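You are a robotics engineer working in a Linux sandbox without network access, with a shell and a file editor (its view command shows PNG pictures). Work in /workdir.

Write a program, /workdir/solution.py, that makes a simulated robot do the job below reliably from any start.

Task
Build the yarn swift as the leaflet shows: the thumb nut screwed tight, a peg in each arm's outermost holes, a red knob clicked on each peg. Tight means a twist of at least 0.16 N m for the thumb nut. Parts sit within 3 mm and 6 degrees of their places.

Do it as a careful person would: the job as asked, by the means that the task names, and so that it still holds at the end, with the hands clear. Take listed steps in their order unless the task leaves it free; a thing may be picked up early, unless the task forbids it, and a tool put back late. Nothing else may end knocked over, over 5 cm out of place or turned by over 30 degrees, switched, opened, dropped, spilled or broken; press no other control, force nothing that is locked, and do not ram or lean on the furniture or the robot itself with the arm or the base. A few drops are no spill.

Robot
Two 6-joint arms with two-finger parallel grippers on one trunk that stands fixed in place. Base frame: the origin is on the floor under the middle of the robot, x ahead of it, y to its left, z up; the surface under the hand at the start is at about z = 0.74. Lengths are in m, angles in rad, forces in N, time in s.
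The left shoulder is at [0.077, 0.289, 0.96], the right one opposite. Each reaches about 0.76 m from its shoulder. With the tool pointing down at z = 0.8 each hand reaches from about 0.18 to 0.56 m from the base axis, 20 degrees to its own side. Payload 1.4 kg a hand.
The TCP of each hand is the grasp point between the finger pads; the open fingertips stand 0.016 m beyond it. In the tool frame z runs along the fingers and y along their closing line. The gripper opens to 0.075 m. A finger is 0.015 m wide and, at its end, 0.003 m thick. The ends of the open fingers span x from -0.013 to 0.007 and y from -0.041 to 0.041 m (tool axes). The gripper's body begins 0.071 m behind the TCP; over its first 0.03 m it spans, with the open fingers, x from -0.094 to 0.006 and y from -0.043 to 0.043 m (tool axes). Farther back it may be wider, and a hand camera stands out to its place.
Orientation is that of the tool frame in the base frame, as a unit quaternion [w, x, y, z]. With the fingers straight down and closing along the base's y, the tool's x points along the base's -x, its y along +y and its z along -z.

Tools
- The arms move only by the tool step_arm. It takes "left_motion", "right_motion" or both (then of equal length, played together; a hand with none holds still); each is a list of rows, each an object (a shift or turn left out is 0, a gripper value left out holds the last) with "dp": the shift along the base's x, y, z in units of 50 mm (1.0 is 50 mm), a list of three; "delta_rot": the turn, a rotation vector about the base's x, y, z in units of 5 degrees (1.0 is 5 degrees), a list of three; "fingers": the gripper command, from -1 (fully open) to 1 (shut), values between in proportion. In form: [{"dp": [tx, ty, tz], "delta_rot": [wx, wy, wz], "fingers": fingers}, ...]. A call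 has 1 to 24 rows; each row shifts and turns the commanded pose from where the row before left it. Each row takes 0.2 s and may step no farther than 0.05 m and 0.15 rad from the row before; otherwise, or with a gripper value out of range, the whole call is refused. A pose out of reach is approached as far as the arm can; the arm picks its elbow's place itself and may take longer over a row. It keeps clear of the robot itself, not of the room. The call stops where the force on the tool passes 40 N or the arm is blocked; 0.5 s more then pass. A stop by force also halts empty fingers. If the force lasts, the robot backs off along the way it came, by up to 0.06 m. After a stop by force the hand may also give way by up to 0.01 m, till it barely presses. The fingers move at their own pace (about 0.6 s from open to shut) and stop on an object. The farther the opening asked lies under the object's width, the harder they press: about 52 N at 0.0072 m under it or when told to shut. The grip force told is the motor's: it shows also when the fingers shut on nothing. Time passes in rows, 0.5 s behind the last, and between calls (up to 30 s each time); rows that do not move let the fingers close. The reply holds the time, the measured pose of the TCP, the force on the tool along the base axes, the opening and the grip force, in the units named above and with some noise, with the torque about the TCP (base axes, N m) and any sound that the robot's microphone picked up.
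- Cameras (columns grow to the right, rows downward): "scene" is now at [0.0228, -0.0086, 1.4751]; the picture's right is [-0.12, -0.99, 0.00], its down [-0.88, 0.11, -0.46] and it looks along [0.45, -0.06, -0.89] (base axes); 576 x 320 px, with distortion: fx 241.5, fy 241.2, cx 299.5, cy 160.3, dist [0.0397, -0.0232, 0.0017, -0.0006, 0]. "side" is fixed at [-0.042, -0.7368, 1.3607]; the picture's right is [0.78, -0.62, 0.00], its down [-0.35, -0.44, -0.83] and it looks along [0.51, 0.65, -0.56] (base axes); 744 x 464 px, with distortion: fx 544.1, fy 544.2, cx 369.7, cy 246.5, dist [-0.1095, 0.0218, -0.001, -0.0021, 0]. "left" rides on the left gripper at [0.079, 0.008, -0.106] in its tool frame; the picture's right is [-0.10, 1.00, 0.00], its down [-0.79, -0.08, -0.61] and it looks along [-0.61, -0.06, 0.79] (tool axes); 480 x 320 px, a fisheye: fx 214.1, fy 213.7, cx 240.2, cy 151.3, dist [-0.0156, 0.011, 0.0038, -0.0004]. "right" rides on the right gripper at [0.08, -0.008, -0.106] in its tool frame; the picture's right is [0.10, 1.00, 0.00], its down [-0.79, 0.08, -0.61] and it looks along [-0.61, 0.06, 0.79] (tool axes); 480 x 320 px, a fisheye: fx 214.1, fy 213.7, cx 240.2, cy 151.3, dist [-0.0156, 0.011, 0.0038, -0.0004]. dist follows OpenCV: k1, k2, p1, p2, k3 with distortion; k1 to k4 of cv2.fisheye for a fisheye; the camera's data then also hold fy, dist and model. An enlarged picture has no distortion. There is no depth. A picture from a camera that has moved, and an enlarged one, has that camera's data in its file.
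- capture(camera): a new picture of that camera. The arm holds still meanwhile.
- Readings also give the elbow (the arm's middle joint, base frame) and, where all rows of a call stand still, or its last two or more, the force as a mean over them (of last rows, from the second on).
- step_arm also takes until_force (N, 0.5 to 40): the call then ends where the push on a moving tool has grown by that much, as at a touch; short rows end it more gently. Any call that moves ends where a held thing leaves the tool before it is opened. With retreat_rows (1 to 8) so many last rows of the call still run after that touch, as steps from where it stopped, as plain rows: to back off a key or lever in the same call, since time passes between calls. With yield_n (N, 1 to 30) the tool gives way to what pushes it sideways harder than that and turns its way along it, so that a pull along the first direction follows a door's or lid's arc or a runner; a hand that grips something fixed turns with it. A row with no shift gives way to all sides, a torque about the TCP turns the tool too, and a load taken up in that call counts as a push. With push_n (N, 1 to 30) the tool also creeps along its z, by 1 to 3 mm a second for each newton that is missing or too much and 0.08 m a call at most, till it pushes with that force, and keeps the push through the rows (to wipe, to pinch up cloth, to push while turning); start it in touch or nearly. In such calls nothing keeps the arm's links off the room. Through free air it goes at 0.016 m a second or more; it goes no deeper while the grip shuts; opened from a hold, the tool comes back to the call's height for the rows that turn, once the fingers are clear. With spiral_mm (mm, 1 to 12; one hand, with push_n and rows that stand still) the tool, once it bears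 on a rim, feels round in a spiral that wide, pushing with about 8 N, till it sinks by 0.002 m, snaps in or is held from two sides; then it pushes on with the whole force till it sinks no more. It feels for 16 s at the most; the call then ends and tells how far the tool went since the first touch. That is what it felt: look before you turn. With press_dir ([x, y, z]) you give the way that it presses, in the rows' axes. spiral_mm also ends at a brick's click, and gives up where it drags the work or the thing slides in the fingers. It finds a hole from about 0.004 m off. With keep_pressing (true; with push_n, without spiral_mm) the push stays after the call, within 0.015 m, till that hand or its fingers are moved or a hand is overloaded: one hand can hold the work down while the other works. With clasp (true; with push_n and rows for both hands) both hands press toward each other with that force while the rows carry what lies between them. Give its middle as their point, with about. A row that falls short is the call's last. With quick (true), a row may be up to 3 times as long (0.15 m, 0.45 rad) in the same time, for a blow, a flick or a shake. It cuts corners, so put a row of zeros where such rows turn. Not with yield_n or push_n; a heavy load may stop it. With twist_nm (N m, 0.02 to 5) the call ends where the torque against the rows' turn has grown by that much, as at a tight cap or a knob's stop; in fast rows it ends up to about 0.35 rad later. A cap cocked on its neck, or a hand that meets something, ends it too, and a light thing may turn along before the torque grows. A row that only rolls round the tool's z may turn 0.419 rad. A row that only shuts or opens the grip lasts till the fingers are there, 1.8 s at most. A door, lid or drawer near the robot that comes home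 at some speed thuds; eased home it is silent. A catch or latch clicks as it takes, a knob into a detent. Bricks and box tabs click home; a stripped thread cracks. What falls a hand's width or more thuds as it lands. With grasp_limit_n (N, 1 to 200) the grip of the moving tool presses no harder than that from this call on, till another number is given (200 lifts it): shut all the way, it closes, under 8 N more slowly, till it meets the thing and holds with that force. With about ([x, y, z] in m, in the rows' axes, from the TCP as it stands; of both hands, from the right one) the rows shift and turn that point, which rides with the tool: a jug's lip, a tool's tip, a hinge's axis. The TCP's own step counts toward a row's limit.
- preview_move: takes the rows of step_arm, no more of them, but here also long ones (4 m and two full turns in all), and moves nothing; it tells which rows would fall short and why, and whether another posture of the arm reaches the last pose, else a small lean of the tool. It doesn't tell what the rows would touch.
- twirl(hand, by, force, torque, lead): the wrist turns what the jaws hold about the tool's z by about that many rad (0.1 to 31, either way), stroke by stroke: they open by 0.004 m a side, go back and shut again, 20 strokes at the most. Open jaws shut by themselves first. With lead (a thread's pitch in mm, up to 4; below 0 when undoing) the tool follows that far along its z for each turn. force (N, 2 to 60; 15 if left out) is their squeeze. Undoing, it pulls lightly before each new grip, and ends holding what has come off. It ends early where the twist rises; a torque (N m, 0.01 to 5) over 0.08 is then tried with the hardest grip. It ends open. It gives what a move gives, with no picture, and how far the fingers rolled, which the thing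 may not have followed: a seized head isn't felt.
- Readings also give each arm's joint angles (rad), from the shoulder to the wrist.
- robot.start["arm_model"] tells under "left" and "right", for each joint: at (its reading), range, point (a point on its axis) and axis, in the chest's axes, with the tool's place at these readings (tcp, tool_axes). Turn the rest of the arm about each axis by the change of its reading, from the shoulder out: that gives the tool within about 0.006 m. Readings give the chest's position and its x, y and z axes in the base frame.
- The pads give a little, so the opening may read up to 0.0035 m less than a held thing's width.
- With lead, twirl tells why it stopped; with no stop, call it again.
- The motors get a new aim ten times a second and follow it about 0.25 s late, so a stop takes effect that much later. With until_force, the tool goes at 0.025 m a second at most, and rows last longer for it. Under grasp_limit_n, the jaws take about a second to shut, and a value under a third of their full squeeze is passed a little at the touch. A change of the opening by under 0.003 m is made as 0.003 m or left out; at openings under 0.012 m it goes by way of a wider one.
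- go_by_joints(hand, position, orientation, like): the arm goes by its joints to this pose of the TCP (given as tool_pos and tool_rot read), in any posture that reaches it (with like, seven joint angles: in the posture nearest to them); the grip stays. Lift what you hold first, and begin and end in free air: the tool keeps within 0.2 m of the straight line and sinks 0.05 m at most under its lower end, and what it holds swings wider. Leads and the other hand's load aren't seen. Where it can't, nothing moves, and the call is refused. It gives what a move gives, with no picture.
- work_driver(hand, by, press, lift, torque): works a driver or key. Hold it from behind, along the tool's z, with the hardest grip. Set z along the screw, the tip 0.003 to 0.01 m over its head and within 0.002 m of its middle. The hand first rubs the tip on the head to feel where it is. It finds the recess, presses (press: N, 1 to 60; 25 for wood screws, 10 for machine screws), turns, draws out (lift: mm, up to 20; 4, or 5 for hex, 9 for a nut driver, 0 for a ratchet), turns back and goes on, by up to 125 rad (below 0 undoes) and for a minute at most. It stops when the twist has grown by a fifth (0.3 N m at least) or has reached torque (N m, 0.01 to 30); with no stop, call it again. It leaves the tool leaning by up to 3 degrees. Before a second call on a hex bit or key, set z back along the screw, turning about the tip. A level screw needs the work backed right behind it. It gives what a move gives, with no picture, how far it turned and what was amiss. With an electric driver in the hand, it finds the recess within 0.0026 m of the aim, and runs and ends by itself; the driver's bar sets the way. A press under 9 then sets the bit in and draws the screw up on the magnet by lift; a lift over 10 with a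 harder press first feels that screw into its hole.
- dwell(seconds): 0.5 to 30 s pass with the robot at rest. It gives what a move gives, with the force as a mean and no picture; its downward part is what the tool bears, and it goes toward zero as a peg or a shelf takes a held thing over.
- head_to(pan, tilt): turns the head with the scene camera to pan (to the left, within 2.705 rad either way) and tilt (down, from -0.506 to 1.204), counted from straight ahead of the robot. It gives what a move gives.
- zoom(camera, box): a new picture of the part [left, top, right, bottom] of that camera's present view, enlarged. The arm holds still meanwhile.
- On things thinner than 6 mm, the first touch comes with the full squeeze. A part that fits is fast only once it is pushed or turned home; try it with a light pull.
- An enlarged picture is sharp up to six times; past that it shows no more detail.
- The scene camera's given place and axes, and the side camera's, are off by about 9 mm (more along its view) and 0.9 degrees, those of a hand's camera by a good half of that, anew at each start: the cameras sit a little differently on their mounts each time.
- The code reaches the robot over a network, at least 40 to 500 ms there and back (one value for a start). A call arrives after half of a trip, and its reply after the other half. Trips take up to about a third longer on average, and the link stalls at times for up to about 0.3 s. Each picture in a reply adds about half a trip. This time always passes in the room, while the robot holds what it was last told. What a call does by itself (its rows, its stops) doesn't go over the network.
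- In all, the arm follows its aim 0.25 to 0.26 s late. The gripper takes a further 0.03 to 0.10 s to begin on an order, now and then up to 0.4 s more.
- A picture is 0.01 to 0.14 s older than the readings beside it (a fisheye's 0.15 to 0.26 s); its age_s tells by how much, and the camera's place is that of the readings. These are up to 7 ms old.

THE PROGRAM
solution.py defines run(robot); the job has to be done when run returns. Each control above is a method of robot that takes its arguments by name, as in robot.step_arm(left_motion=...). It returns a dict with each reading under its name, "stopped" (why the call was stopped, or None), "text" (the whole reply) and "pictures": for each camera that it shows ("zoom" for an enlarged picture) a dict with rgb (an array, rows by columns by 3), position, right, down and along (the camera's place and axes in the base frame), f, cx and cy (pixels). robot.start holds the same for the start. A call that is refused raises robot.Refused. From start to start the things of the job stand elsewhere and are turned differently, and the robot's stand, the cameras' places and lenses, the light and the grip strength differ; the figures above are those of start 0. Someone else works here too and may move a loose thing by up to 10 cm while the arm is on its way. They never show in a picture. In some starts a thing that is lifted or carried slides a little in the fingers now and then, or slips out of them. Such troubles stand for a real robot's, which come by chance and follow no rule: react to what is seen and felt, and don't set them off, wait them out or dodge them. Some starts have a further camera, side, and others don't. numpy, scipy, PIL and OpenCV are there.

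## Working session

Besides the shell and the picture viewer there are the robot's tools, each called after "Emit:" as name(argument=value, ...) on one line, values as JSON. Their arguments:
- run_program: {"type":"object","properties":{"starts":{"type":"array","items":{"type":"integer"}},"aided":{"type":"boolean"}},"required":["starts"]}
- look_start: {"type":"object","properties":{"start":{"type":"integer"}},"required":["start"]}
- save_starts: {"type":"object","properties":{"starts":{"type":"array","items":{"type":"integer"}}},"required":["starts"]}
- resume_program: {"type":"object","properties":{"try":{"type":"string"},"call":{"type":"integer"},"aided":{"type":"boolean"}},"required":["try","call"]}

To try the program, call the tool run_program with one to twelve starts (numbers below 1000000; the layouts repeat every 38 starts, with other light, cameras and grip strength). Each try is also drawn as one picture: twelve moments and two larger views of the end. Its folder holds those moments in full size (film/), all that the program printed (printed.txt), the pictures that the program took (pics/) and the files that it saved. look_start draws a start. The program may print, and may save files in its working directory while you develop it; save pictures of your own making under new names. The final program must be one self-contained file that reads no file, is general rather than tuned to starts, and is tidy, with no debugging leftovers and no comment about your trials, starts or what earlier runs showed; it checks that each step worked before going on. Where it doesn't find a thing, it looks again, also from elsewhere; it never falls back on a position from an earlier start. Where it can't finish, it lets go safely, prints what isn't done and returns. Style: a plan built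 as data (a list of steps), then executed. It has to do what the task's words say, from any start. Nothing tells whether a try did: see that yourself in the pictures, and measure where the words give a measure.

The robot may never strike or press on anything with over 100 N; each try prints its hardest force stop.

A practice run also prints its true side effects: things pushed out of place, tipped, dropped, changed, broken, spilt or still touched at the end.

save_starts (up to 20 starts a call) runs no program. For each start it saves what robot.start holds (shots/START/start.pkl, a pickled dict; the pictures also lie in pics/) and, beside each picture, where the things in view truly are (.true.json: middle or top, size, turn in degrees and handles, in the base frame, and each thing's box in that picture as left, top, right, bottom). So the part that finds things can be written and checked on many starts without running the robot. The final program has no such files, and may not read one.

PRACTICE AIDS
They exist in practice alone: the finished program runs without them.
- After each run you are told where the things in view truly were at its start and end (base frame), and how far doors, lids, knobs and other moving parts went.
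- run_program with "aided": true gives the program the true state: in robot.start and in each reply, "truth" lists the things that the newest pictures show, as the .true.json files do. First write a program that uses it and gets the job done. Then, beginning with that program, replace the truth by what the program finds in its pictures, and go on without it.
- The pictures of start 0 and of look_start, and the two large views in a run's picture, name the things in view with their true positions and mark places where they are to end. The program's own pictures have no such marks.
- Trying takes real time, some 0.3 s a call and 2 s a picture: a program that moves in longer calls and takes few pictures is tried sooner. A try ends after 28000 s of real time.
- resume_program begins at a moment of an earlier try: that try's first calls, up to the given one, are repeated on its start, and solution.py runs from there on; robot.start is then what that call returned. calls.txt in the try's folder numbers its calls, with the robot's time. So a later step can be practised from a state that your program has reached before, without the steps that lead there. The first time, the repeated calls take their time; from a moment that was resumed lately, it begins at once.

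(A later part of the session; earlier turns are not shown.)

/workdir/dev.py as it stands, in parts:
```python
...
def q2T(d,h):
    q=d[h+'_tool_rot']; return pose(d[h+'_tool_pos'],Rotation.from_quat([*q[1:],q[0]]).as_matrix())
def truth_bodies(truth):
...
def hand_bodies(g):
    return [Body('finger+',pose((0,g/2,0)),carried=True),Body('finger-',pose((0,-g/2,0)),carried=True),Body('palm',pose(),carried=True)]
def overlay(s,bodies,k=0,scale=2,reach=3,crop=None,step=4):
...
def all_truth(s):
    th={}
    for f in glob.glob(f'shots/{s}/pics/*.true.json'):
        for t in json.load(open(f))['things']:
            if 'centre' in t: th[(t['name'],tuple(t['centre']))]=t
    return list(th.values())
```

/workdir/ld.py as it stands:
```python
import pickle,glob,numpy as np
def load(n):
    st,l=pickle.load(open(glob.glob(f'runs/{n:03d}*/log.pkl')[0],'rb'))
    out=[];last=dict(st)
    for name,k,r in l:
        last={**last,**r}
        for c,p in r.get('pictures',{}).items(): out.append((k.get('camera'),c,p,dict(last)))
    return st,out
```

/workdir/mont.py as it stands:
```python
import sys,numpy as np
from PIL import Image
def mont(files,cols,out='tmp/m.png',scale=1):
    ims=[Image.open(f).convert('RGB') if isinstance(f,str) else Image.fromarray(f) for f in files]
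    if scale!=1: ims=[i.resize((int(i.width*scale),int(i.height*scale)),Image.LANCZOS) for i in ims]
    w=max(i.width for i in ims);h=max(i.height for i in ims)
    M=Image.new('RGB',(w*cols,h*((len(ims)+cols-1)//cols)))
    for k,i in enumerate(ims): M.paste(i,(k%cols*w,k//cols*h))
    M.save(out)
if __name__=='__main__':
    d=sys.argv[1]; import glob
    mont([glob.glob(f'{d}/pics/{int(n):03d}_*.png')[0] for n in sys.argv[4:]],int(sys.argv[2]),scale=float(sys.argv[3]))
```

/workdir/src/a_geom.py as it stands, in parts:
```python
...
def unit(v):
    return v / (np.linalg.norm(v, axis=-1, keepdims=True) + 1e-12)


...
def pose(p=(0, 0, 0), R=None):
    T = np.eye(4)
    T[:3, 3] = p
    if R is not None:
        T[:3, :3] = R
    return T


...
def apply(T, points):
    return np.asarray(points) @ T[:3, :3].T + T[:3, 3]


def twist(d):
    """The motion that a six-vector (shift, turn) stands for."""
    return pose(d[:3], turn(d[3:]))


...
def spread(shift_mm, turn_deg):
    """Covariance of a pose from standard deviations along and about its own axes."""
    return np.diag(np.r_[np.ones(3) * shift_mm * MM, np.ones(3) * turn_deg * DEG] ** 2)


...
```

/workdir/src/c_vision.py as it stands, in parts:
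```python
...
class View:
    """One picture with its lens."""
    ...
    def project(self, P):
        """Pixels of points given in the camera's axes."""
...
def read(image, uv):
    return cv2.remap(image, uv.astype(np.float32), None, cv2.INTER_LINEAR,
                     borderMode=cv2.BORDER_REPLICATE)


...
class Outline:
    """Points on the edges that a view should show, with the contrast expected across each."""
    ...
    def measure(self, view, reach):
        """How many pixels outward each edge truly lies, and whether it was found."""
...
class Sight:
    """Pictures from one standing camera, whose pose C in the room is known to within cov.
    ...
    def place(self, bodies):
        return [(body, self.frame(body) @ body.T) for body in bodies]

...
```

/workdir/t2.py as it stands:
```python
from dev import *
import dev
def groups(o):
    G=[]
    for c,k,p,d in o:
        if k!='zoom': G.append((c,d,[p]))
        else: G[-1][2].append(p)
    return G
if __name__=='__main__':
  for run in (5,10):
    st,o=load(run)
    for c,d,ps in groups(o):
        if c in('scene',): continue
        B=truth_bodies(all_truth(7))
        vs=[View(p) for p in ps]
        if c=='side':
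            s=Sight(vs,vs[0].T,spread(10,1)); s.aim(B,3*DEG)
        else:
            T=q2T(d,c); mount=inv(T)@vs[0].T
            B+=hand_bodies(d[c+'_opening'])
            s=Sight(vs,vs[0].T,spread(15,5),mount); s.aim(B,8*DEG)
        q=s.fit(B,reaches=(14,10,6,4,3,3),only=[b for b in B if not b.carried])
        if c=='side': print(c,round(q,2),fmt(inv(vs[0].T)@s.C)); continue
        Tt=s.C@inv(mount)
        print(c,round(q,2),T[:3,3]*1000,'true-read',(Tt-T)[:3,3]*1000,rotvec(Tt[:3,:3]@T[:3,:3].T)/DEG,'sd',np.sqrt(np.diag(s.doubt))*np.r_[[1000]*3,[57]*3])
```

View /workdir/tmp/m.png

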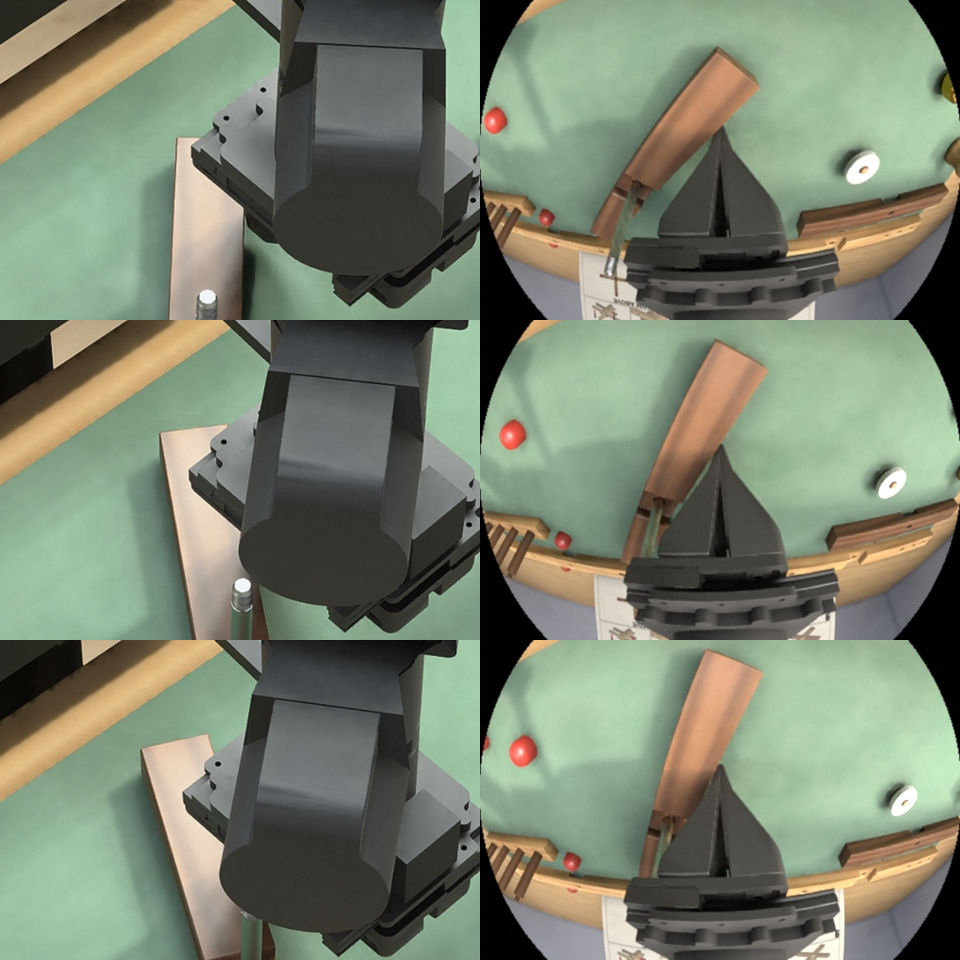

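```bash
cd /workdir
cat > t3.py <<'EOF'
from dev import *
from t2 import groups
import sys
R={}
ims=[]
for run in (5,10):
    st,o=load(run)
    for c,d,ps in groups(o):
        B=truth_bodies(all_truth(7))
        vs=[View(p) for p in ps]
        if c in('side','scene'):
            if run==10: continue
            s=Sight(vs,vs[0].T,spread(10,1)); s.aim(B,3*DEG)
        else:
            T=q2T(d,c); mount=inv(T)@vs[0].T
            B+=hand_bodies(d[c+'_opening'])
            s=Sight(vs,vs[0].T,spread(15,5),mount); s.aim(B,8*DEG)
        only=[b for b in B if not b.carried]
        s.fit(B,reaches=(14,10,6,4),only=only)
        for b in only: b.cov=spread([.5,.5,.1],[.05,.05,.5])
        q=s.fit(B,free=only[1:],reaches=(6,4,4,3),only=only)
        for v in vs[1:]:
            pl=s.place(B); ol=Outline(v,pl,only,2)
            if not len(ol.P): continue
            off,ok=ol.measure(v,7)
            for i in np.flatnonzero(ok):
                b,M=pl[ol.owner[i]]; p=apply(inv(M),ol.P[i])*1000; n=ol.out[i]@M[:3,:3]
                if b.kind in('spacer','washer','nut','peg','knob'): key=(b.kind,int(round(np.hypot(*p[:2]))),int(p[2]//3*3), int(round(n[2]*1.4)))
                elif b.kind=='foot' and p[2]>19: key=('bolt',int(p[2]//20*20),int(round(n[2]*1.4)))
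                elif b.kind=='board': key=('board',int(round(p[0])) if abs(n[0])>abs(n[1]) else 'y%d'%round(p[1]),int(round(p[2])))
                elif abs(p[1])<6 and abs(p[0])<170 and abs(abs(p[0])-15)>2 and abs(abs(p[0])-125)>0.05: key=(b.kind,'hole',int(abs(p[0])>10),int(round(n[2]*1.4)))
                else: key=(b.kind,'side' if abs(n[1])>abs(n[0]) else 'x%d'%round(abs(p[0])),int(round(p[2]/9)*9))
                R.setdefault(key,[]).append(off[i]/ol.scale[i]*1000)
        if c not in('side','scene') and run==5: ims+=[overlay(s,B,k,1,step=3) for k in range(1,len(vs))][:1]
last=None
for k in sorted(R,key=str):
    if len(R[k])>=8:
        if k[0]!=last: print('\n',k[0],end=': '); last=k[0]
        print('%s %.2f(%d)'%(str(k[1:]).replace(' ',''),np.median(R[k]),len(R[k])),end='; ')
mont(ims,3)
EOF
python3 t3.py
```

```text
 board: ('y-210',18) -0.04(69); ('y-390',18) 0.11(37); ('y-410',0) 0.00(152); ('y410',0) -0.01(386); (-150,0) -0.02(1181); (170,-1) -0.17(96); (170,0) -0.00(226); (41,0) -0.04(455); (41,18) -0.47(167); (69,0) 0.00(204); (69,18) -0.48(261); 
 bolt: (20,0) -0.27(27); (40,0) -0.06(69); (60,0) -0.26(67); (80,0) -0.14(58); (80,1) 0.29(25); 
 cross foot: ('hole',0,-1) -0.02(34); ('hole',0,0) -0.08(23); ('hole',0,1) -0.65(39); ('side',0) -0.09(224); ('side',18) -0.01(424); ('side',9) -0.28(19); ('x125',0) -0.42(39); ('x125',18) -0.02(50); ('x125',9) 0.01(9); 
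 foot: ('hole',0,0) -0.05(33); ('side',0) -0.06(631); ('side',18) 0.00(1161); ('side',9) -0.02(180); ('x125',0) -0.06(73); ('x15',18) -0.41(9); 
 knob: (10,0,-1) 2.46(25); (10,15,1) 0.03(60); (10,3,-1) 2.36(45); (10,3,0) 2.29(15); (11,0,-1) 2.45(12); (11,3,-1) 2.39(17); (11,3,0) 1.92(17); (12,12,0) 0.04(88); (12,12,1) 0.07(12); (12,6,0) 0.11(120); (12,9,0) 0.06(38); 
 lower arm: ('hole',0,-1) -0.01(10); ('hole',0,0) -0.19(77); ('hole',0,1) -0.76(22); ('hole',1,-1) -0.02(33); ('hole',1,0) -0.68(36); ('hole',1,1) -1.04(34); ('side',0) -0.02(450); ('side',18) -0.01(439); ('side',9) -0.26(119); ('x15',18) -0.68(13); ('x15',9) -0.36(10); ('x180',0) -0.13(57); 
 nut: (13,0,-1) -0.82(58); (13,0,0) 0.09(45); (13,15,0) 0.63(34); (13,15,1) -0.02(34); (14,0,-1) -1.45(26); (14,0,0) -0.13(29); (14,12,0) 0.53(14); (14,15,0) 0.76(24); (14,15,1) 0.13(11); (14,3,0) 0.21(16); (14,6,0) 0.53(15); (14,9,0) 0.28(18); (5,18,0) 0.83(8); 
 peg: (7,12,0) -0.01(184); (7,15,0) -0.04(156); (7,18,0) -0.15(21); (7,21,0) -0.08(23); (7,24,0) -0.16(20); (7,27,0) -0.12(28); (7,30,0) -0.11(25); (7,33,0) -0.12(24); (7,36,0) -0.12(27); (7,39,0) -0.12(26); (7,42,0) -0.12(29); (7,45,0) -0.09(30); (7,48,0) -0.11(30); (7,51,0) -0.10(37); (7,54,0) -0.10(36); (7,57,0) -0.05(39); (7,60,0) -0.04(41); (7,63,0) -0.05(39); (7,66,0) -0.04(39); (7,69,0) -0.04(36); (7,72,0) -0.03(35); (7,75,0) 0.04(43); (7,78,0) 0.02(36); (7,81,0) -0.03(237); (7,81,1) -0.01(145); 
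 spacer: (20,0,-1) -0.09(133); (20,0,0) -0.17(63); (20,24,0) 0.11(15); (20,27,0) -0.00(35); (20,3,0) -0.06(13); (20,30,0) -0.37(15); (20,30,1) -0.05(36); (20,33,0) -0.44(20); (20,33,1) -0.04(34); (20,6,0) 0.11(35); (5,33,-1) 0.13(22); (5,33,0) -0.50(16); (5,33,1) -0.76(22); 
 upper arm: ('hole',0,-1) 0.05(24); ('hole',0,0) -0.34(53); ('hole',0,1) -1.17(23); ('hole',1,-1) 0.09(37); ('hole',1,0) -0.73(71); ('hole',1,1) -1.37(35); ('side',0) 0.00(538); ('side',18) -0.02(213); ('side',9) -0.21(75); ('x15',0) -0.68(12); ('x180',0) 0.04(20); 
 washer: (16,6,1) 0.18(12); (17,0,-1) 0.01(295); (17,0,0) -0.15(186); (17,3,0) 0.02(149); (17,3,1) 0.04(213); 
```

View /workdir/tmp/m.png

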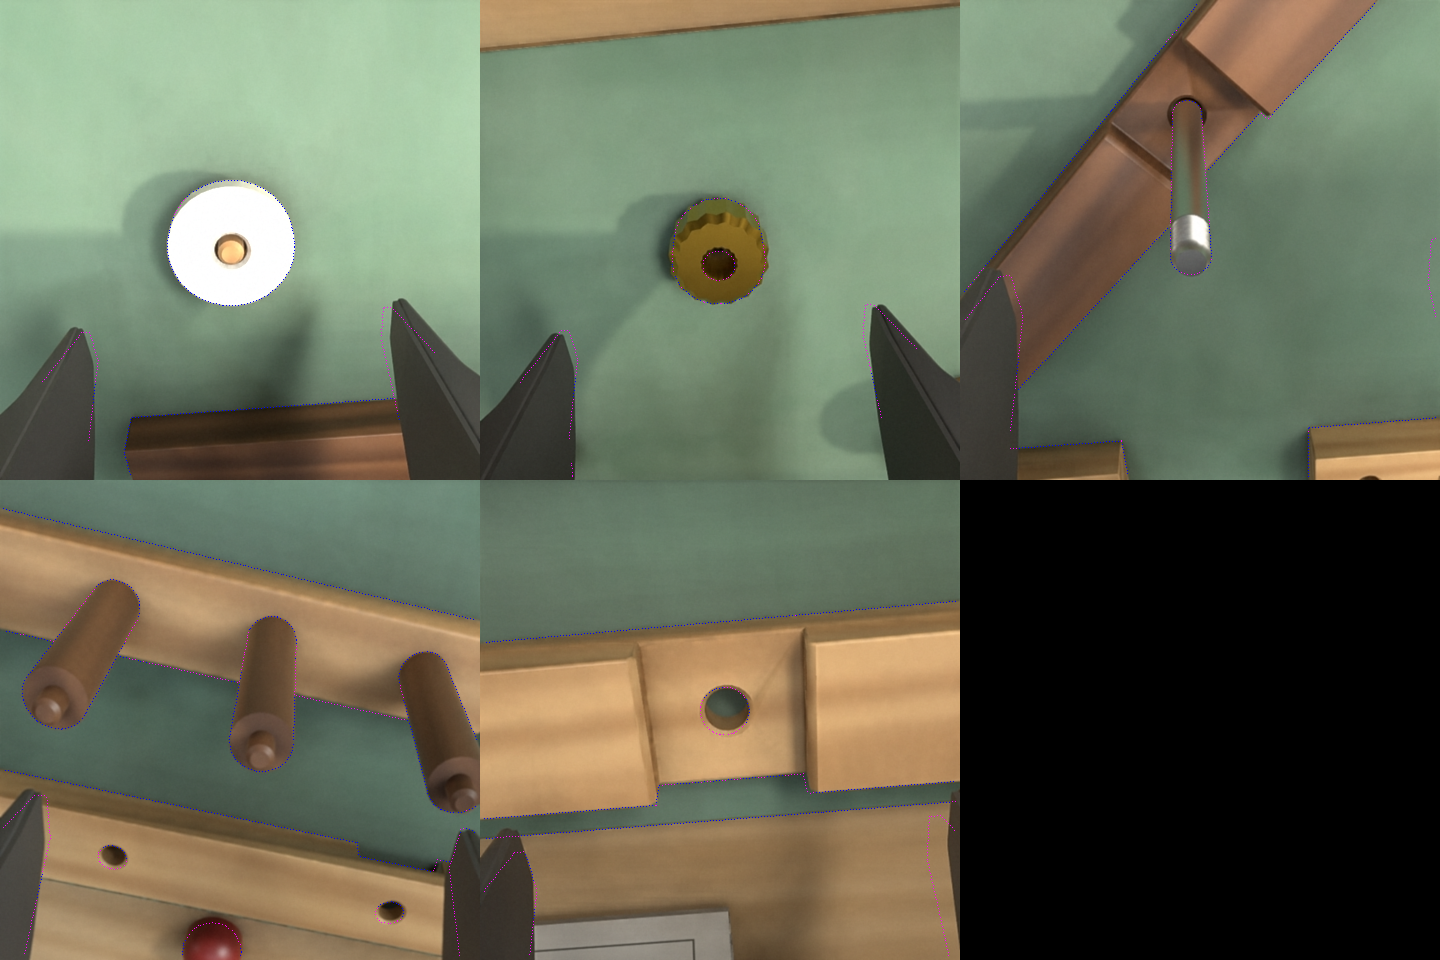

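```bash
cd /workdir; cat > t4.py <<'EOF'
from dev import *
from scipy.optimize import least_squares
st,o=load(10)
data=[]
for k in (1,3,5,7):
    c,_,p,d=o[k]; v=View(p); T=q2T(d,'left'); mount=inv(T)@v.T
    f=v.features; green=f[...,0]<-0.06; lum=v.smooth.mean(-1)
    dark=((lum<135)&(np.abs(f[...,0])<0.12)&(lum<118)&(f[...,0]>-0.075)).astype(np.uint8)
    dark=cv2.morphologyEx((lum<115).astype(np.uint8),cv2.MORPH_OPEN,np.ones((3,3)))
    cs=cv2.findContours(dark,cv2.RETR_LIST,cv2.CHAIN_APPROX_NONE)[0]
    pts=np.vstack([c[:,0] for c in cs if len(c)>200]).astype(float)
    g=cv2.GaussianBlur(lum,(0,0),1.5); gy,gx=np.gradient(g); i=pts.astype(int); n=unit(np.c_[gx[i[:,1],i[:,0]],gy[i[:,1],i[:,0]]])
    s=np.arange(-3,3.1,.5); prof=read(lum,pts[:,None]+s[:,None]*n[:,None]); sh=(prof-prof[:,:1])/(prof[:,-1:]-prof[:,:1]+1e-6)
    pts=pts+n*(6.5*(0.5-np.clip(sh,0,1).mean(1)))[:,None]
    out=read(f,(pts+5*n)[:,None])[:,0]
    ok=(out[:,0]<-0.1)&(pts[:,1]<345)&(pts[:,0]>6)&(pts[:,0]<474)&(prof[:,-1]-prof[:,0]>40)
    data.append((v,mount,d['left_opening'],pts[ok][::2])); print(ok.sum())
def shape(a):
    return [([(6.0,a[0]),(6.0,a[1]),(a[2],a[1]),(a[2],a[0])],16.0),
            ([(6.5,a[3]),(6.5,a[4]),(a[5],a[4]*0.6),(a[5],a[3])],a[6]),
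            ([(7.0,a[7]),(7.0,a[8]),(a[9],12.0),(a[9],a[7])],-66.0)]
def sd(poly,P):
    h=ConvexHull(poly); return (P@h.equations[:,:2].T+h.equations[:,2]).max(1)
def res(a):
    F=shape(a[6:]); r=[]
    for v,mount,g,P in data:
        M=inv(mount@twist(np.r_[a[:3]*MM,a[3:6]*DEG])); D=[]
        for side in(1,-1):
            for i in (0,1):
                c=np.array([(x,side*(y+g*500),z) for lv,z in F[i:i+2] for x,y in lv])*MM
                D.append(sd(v.project(apply(M,c)),P))
        r.append(np.min(D,0))
    return np.r_[np.concatenate(r),a[3:6]/0.5*3,(a[6:]-a0[6:])*0.1]
a0=np.array([0,0,0,0,0,0, 0,2,-3,0.7,7,-13,-5,2.5,27,-65.])
r=least_squares(res,a0,loss='soft_l1',f_scale=0.7); print(r.x,np.std(r.fun),np.median(np.abs(r.fun))); print(shape(np.round(r.x[6:],2).tolist()))
EOF
python3 t4.py
```

```text
550
562
705
399
[  0.09   9.46  10.16   3.83  -0.14   0.02   2.39  -0.29  -6.65   0.93   6.27 -38.43 -13.76   4.32  25.32 -70.48] 11.172779675699807 0.5531630092737885
[([(6.0, 2.39), (6.0, -0.29), (-6.65, -0.29), (-6.65, 2.39)], 16.0), ([(6.5, 0.93), (6.5, 6.27), (-38.43, 3.7619999999999996), (-38.43, 0.93)], -13.76), ([(7.0, 4.32), (7.0, 25.32), (-70.48, 12.0), (-70.48, 4.32)], -66.0)]
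```

```bash
cd /workdir && ls -la && wc -l src/*.py *.py && cat src/a_geom.py src/b_model.py
```

```text
total 96
drwxr-xr-x  8 agent agent 4096 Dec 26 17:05 .
drwxr-xr-x 22 root  root  4096 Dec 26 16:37 ..
-rw-r--r--  1 agent agent 1075 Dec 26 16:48 an1.py
-rw-r--r--  1 agent agent 2847 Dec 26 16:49 base.py
-rw-r--r--  1 agent agent 2084 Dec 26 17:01 dev.py
-rw-r--r--  1 agent agent 2184 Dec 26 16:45 kin.py
-rw-r--r--  1 agent agent  302 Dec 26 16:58 ld.py
-rw-r--r--  1 agent agent 1374 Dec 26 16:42 lib0.py
-rw-r--r--  1 agent agent  668 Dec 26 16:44 mont.py
drwxr-xr-x  2 agent agent 4096 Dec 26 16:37 pics
-rw-r--r--  1 agent agent 4841 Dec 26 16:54 pre.py
drwxr-xr-x 12 agent agent 4096 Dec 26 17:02 runs
drwxr-xr-x 22 agent agent 4096 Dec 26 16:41 shots
-rw-r--r--  1 agent agent 5563 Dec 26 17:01 solution.py
drwxr-xr-x  2 agent agent 4096 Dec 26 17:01 src
drwxr-xr-x  3 agent agent 4096 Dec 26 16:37 start0
-rw-r--r--  1 agent agent  430 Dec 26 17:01 t1.py
-rw-r--r--  1 agent agent  954 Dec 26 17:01 t2.py
-rw-r--r--  1 agent agent 2048 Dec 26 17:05 t3.py
-rw-r--r--  1 agent agent 2006 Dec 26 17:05 t4.py
drwxr-xr-x  2 agent agent 4096 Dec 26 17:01 tmp
  106 src/a_geom.py
  124 src/b_model.py
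  265 src/c_vision.py
   20 an1.py
   52 base.py
   38 dev.py
   45 kin.py
    8 ld.py
   24 lib0.py
   12 mont.py
   90 pre.py
  106 solution.py
    9 t1.py
   25 t2.py
   40 t3.py
   35 t4.py
  999 total
"""Builds the yarn swift: feet, spacer, washer, arms, thumb nut, pegs and knobs.

The arms are soft and their readings are degrees off, so every fine move is aimed by
fitting a solid model of the kit to the hand camera's pictures. The job itself is the
list PLAN at the end of the file.
"""
import itertools

import cv2
import numpy as np
from scipy.spatial import ConvexHull
from scipy.spatial.transform import Rotation

MM = 0.001
DEG = np.pi / 180
X, Y, Z = np.eye(3)


# --------------------------------------------------------------------------- rigid motions

def unit(v):
    return v / (np.linalg.norm(v, axis=-1, keepdims=True) + 1e-12)


def turn(rotvec):
    return cv2.Rodrigues(np.asarray(rotvec, float))[0]


def rotvec(R):
    return Rotation.from_matrix(R).as_rotvec()


def pose(p=(0, 0, 0), R=None):
    T = np.eye(4)
    T[:3, 3] = p
    if R is not None:
        T[:3, :3] = R
    return T


def flat(x, y, z, yaw=0.0):
    return pose((x, y, z), turn(Z * yaw))


def inv(T):
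    return pose(-T[:3, :3].T @ T[:3, 3], T[:3, :3].T)


def apply(T, points):
    return np.asarray(points) @ T[:3, :3].T + T[:3, 3]


def twist(d):
    """The motion that a six-vector (shift, turn) stands for."""
    return pose(d[:3], turn(d[3:]))


def untwist(T):
    return np.r_[T[:3, 3], rotvec(T[:3, :3])]


def shifted(T, v):
    return pose(T[:3, 3] + v, T[:3, :3])


def turned(T, w, about):
    R = turn(w)
    return pose(about + R @ (T[:3, 3] - about), R @ T[:3, :3])


def swing(a, b):
    """The shortest turn, as a rotation vector, from direction a to direction b."""
    axis = np.cross(a, b)
    if np.linalg.norm(axis) < 1e-9 and a @ b < 0:
        return np.pi * unit(np.cross(a, [0.3, 0.5, 0.8]))
    return unit(axis) * np.arctan2(np.linalg.norm(axis), a @ b)


def yaw_of(T):
    return np.arctan2(T[1, 0], T[0, 0])


def tilt_of(T):
    return np.arccos(np.clip(T[2, 2], -1, 1))


def wrap(angle, period=2 * np.pi):
    return (angle + period / 2) % period - period / 2


def heading(angle):
    return np.array([np.cos(angle), np.sin(angle), 0.0])


def spread(shift_mm, turn_deg):
    """Covariance of a pose from standard deviations along and about its own axes."""
    return np.diag(np.r_[np.ones(3) * shift_mm * MM, np.ones(3) * turn_deg * DEG] ** 2)


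def carry_over(cov, T):
    """A covariance given in one frame, seen from the frame that stands at T in it."""
    R, p = T[:3, :3], T[:3, 3]
    A = np.zeros((6, 6))
    A[:3, :3] = A[3:, 3:] = R.T
    A[:3, 3:] = R.T @ np.cross(np.eye(3), p).T
    return A @ cov @ A.T


# --------------------------------------------------------------------------- the solid model

COLOURS = {"mat": (125, 165, 130), "wood": (205, 160, 105), "dark": (135, 90, 65),
           "rim": (130, 95, 65), "steel": (150, 155, 150), "white": (240, 235, 235),
           "brass": (160, 125, 25), "red": (190, 45, 40), "hole": (60, 45, 30),
           "finger": (68, 68, 66), "paper": (205, 200, 190), "unknown": (128, 128, 128)}
STUFF = list(COLOURS)


class Solid:
    """A convex solid of one stuff, given by its corners in mm."""

    def __init__(self, corners, stuff, edges=True):
        corners = np.asarray(corners, float) * MM
        hull = ConvexHull(corners)
        self.stuff = STUFF.index(stuff)
        self.corners = corners[hull.vertices]
        self.centre = (corners.max(0) + corners.min(0)) / 2
        self.radius = np.linalg.norm(corners - self.centre, axis=1).max()
        self.planes = np.unique(np.round(hull.equations, 7), axis=0)
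        pieces = []
        for face, (simplex, others) in enumerate(zip(hull.simplices, hull.neighbors)):
            for k, other in enumerate(others):
                n, m = hull.equations[face, :3], hull.equations[other, :3]
                if edges and other > face and n @ m < 0.99999:
                    a, b = corners[np.delete(simplex, k)]
                    t = np.linspace(0, 1, int(np.linalg.norm(b - a) / 0.008) + 2)[:, None]
                    line = a + t * (b - a)
                    pieces += [(p, q, n, m) for p, q in zip(line, line[1:])]
        self.pieces = np.array(pieces).reshape(-1, 4, 3)

    def hit(self, origin, rays):
        """How far each ray goes before it enters the solid (inf if it never does)."""
        depth = np.full(len(rays), np.inf)
        to_centre = self.centre - origin
        near = np.flatnonzero(to_centre @ to_centre - (rays @ to_centre) ** 2 < self.radius ** 2)
        slope = rays[near] @ self.planes[:, :3].T
        t = -(self.planes[:, :3] @ origin + self.planes[:, 3]) / np.where(slope == 0, 1e-12, slope)
        enter = np.where(slope < 0, t, -np.inf).max(1)
        leave = np.where(slope >= 0, t, np.inf).min(1)
        inside = (enter < leave) & (enter > 0)
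        depth[near[inside]] = enter[inside]
        return depth

    def gap(self, points):
        """A lower bound of each point's distance from the solid; below zero inside it."""
        return (points @ self.planes[:, :3].T + self.planes[:, 3]).max(1)


def box(x, y, z, stuff, edges=True):
    return Solid(list(itertools.product(x, y, z)), stuff, edges)


def lathe(profile, stuff, x=0.0, sides=32, edges=True):
    """A turned solid from (radius, height) pairs."""
    angles = np.arange(sides) * 2 * np.pi / sides
    grow = 2 / (1 + np.cos(np.pi / sides))
    return Solid([(x + grow * r * np.cos(a), grow * r * np.sin(a), z)
                  for r, z in profile for a in angles], stuff, edges)


def bore(radius, low, high, x=0.0):
    """A hole, drawn as a dark disc on either face."""
    return lathe([(radius, low - 0.03), (radius, high + 0.03)], "hole", x, 20)


def bar(length, stuff, notch_up, holes=()):
    """A half-lapped bar with its origin under its middle."""
    half, lap = length / 2, (0, 9) if notch_up else (9, 18)
    ends = [box((s * NOTCH, s * half), (-15, 15), (0, 18), stuff) for s in (-1, 1)]
    return (ends + [box((-NOTCH, NOTCH), (-15, 15), lap, stuff), bore(4.9, *lap)]
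            + [bore(4.9, 0, 18, s * x) for x in holes for s in (-1, 1)])


def finger(side):
    """One finger in the tool's axes, with its inner face at y = 0."""
    def slab(*levels):
        return [(x, side * y, z) for level, z in levels for x, y in level]
    return [Solid(slab(FINGER[0], FINGER[1]), "finger"),
            Solid(slab(FINGER[1], FINGER[2]), "finger", edges=False)]


NOTCH = 15.3
HOLES = (100, 130, 160)
FINGER = [([(6.0, 0), (6.0, 2.0), (-3.0, 2.0), (-3.0, 0)], 16.0),
          ([(6.0, 0.7), (6.0, 7.0), (-13, 5.0), (-13, 0.7)], -5.0),
          ([(8.0, 2.5), (8.0, 27.0), (-65, 12.0), (-65, 2.5)], -66.0)]
SHAPES = {
    "board": [box((-150, 170), (-410, 410), (-1, 0), "mat"),
              box((-150, 170), (-410, 410), (-9, -1), "rim", edges=False),
              box((-900, 900), (-1200, 1200), (-30, -9), "wood", edges=False),
              box((41, 69), (-390, -210), (0, 18), "wood")],
    "foot": bar(250, "dark", True)[:3] + [lathe([(4, 9), (4, 89), (3, 90)], "steel", sides=20)],
    "cross foot": bar(250, "dark", False),
    "lower arm": bar(360, "wood", True, HOLES),
    "upper arm": bar(360, "wood", False, HOLES),
    "spacer": [lathe([(19, 0), (20, 1), (20, 7), (16, 13)], "wood"),
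               lathe([(16, 12), (16, 22)], "wood"),
               lathe([(16, 21), (20, 27), (20, 33), (19, 34)], "wood"), bore(4.9, 0, 34)],
    "washer": [lathe([(16.5, 0), (17, 0.5), (17, 5.5), (16.5, 6)], "white")],
    "nut": [lathe([(11.5, 0), (13.5, 2), (13.5, 17), (11.5, 19)], "brass"), bore(4.6, 0, 19)],
    "peg": [lathe([(3, 0), (4, 1), (4, 15)], "dark", sides=20),
            lathe([(7, 15), (7, 82)], "dark", sides=24),
            lathe([(3, 82), (3, 88), (2.3, 89)], "dark", sides=16)],
    "knob": [lathe([(8, 0), (10.5, 3), (12, 8), (11.7, 12), (10, 16), (6.5, 19), (2, 20)],
                   "red", sides=24)],
    "finger+": finger(1), "finger-": finger(-1),
    "palm": [box((-94, 12), (-66, 66), (-100, -63), "finger", edges=False)],
}


class Body:
    """A thing with its pose T, in the room or, when carried, in the tool's frame."""

    def __init__(self, kind, T, cov=None, carried=False):
        self.kind, self.T, self.cov, self.carried = kind, T, cov, carried
        self.solids = SHAPES[kind]
        self.support, self.seen = 0.0, 0

    @property
    def p(self):
        return self.T[:3, 3]
```

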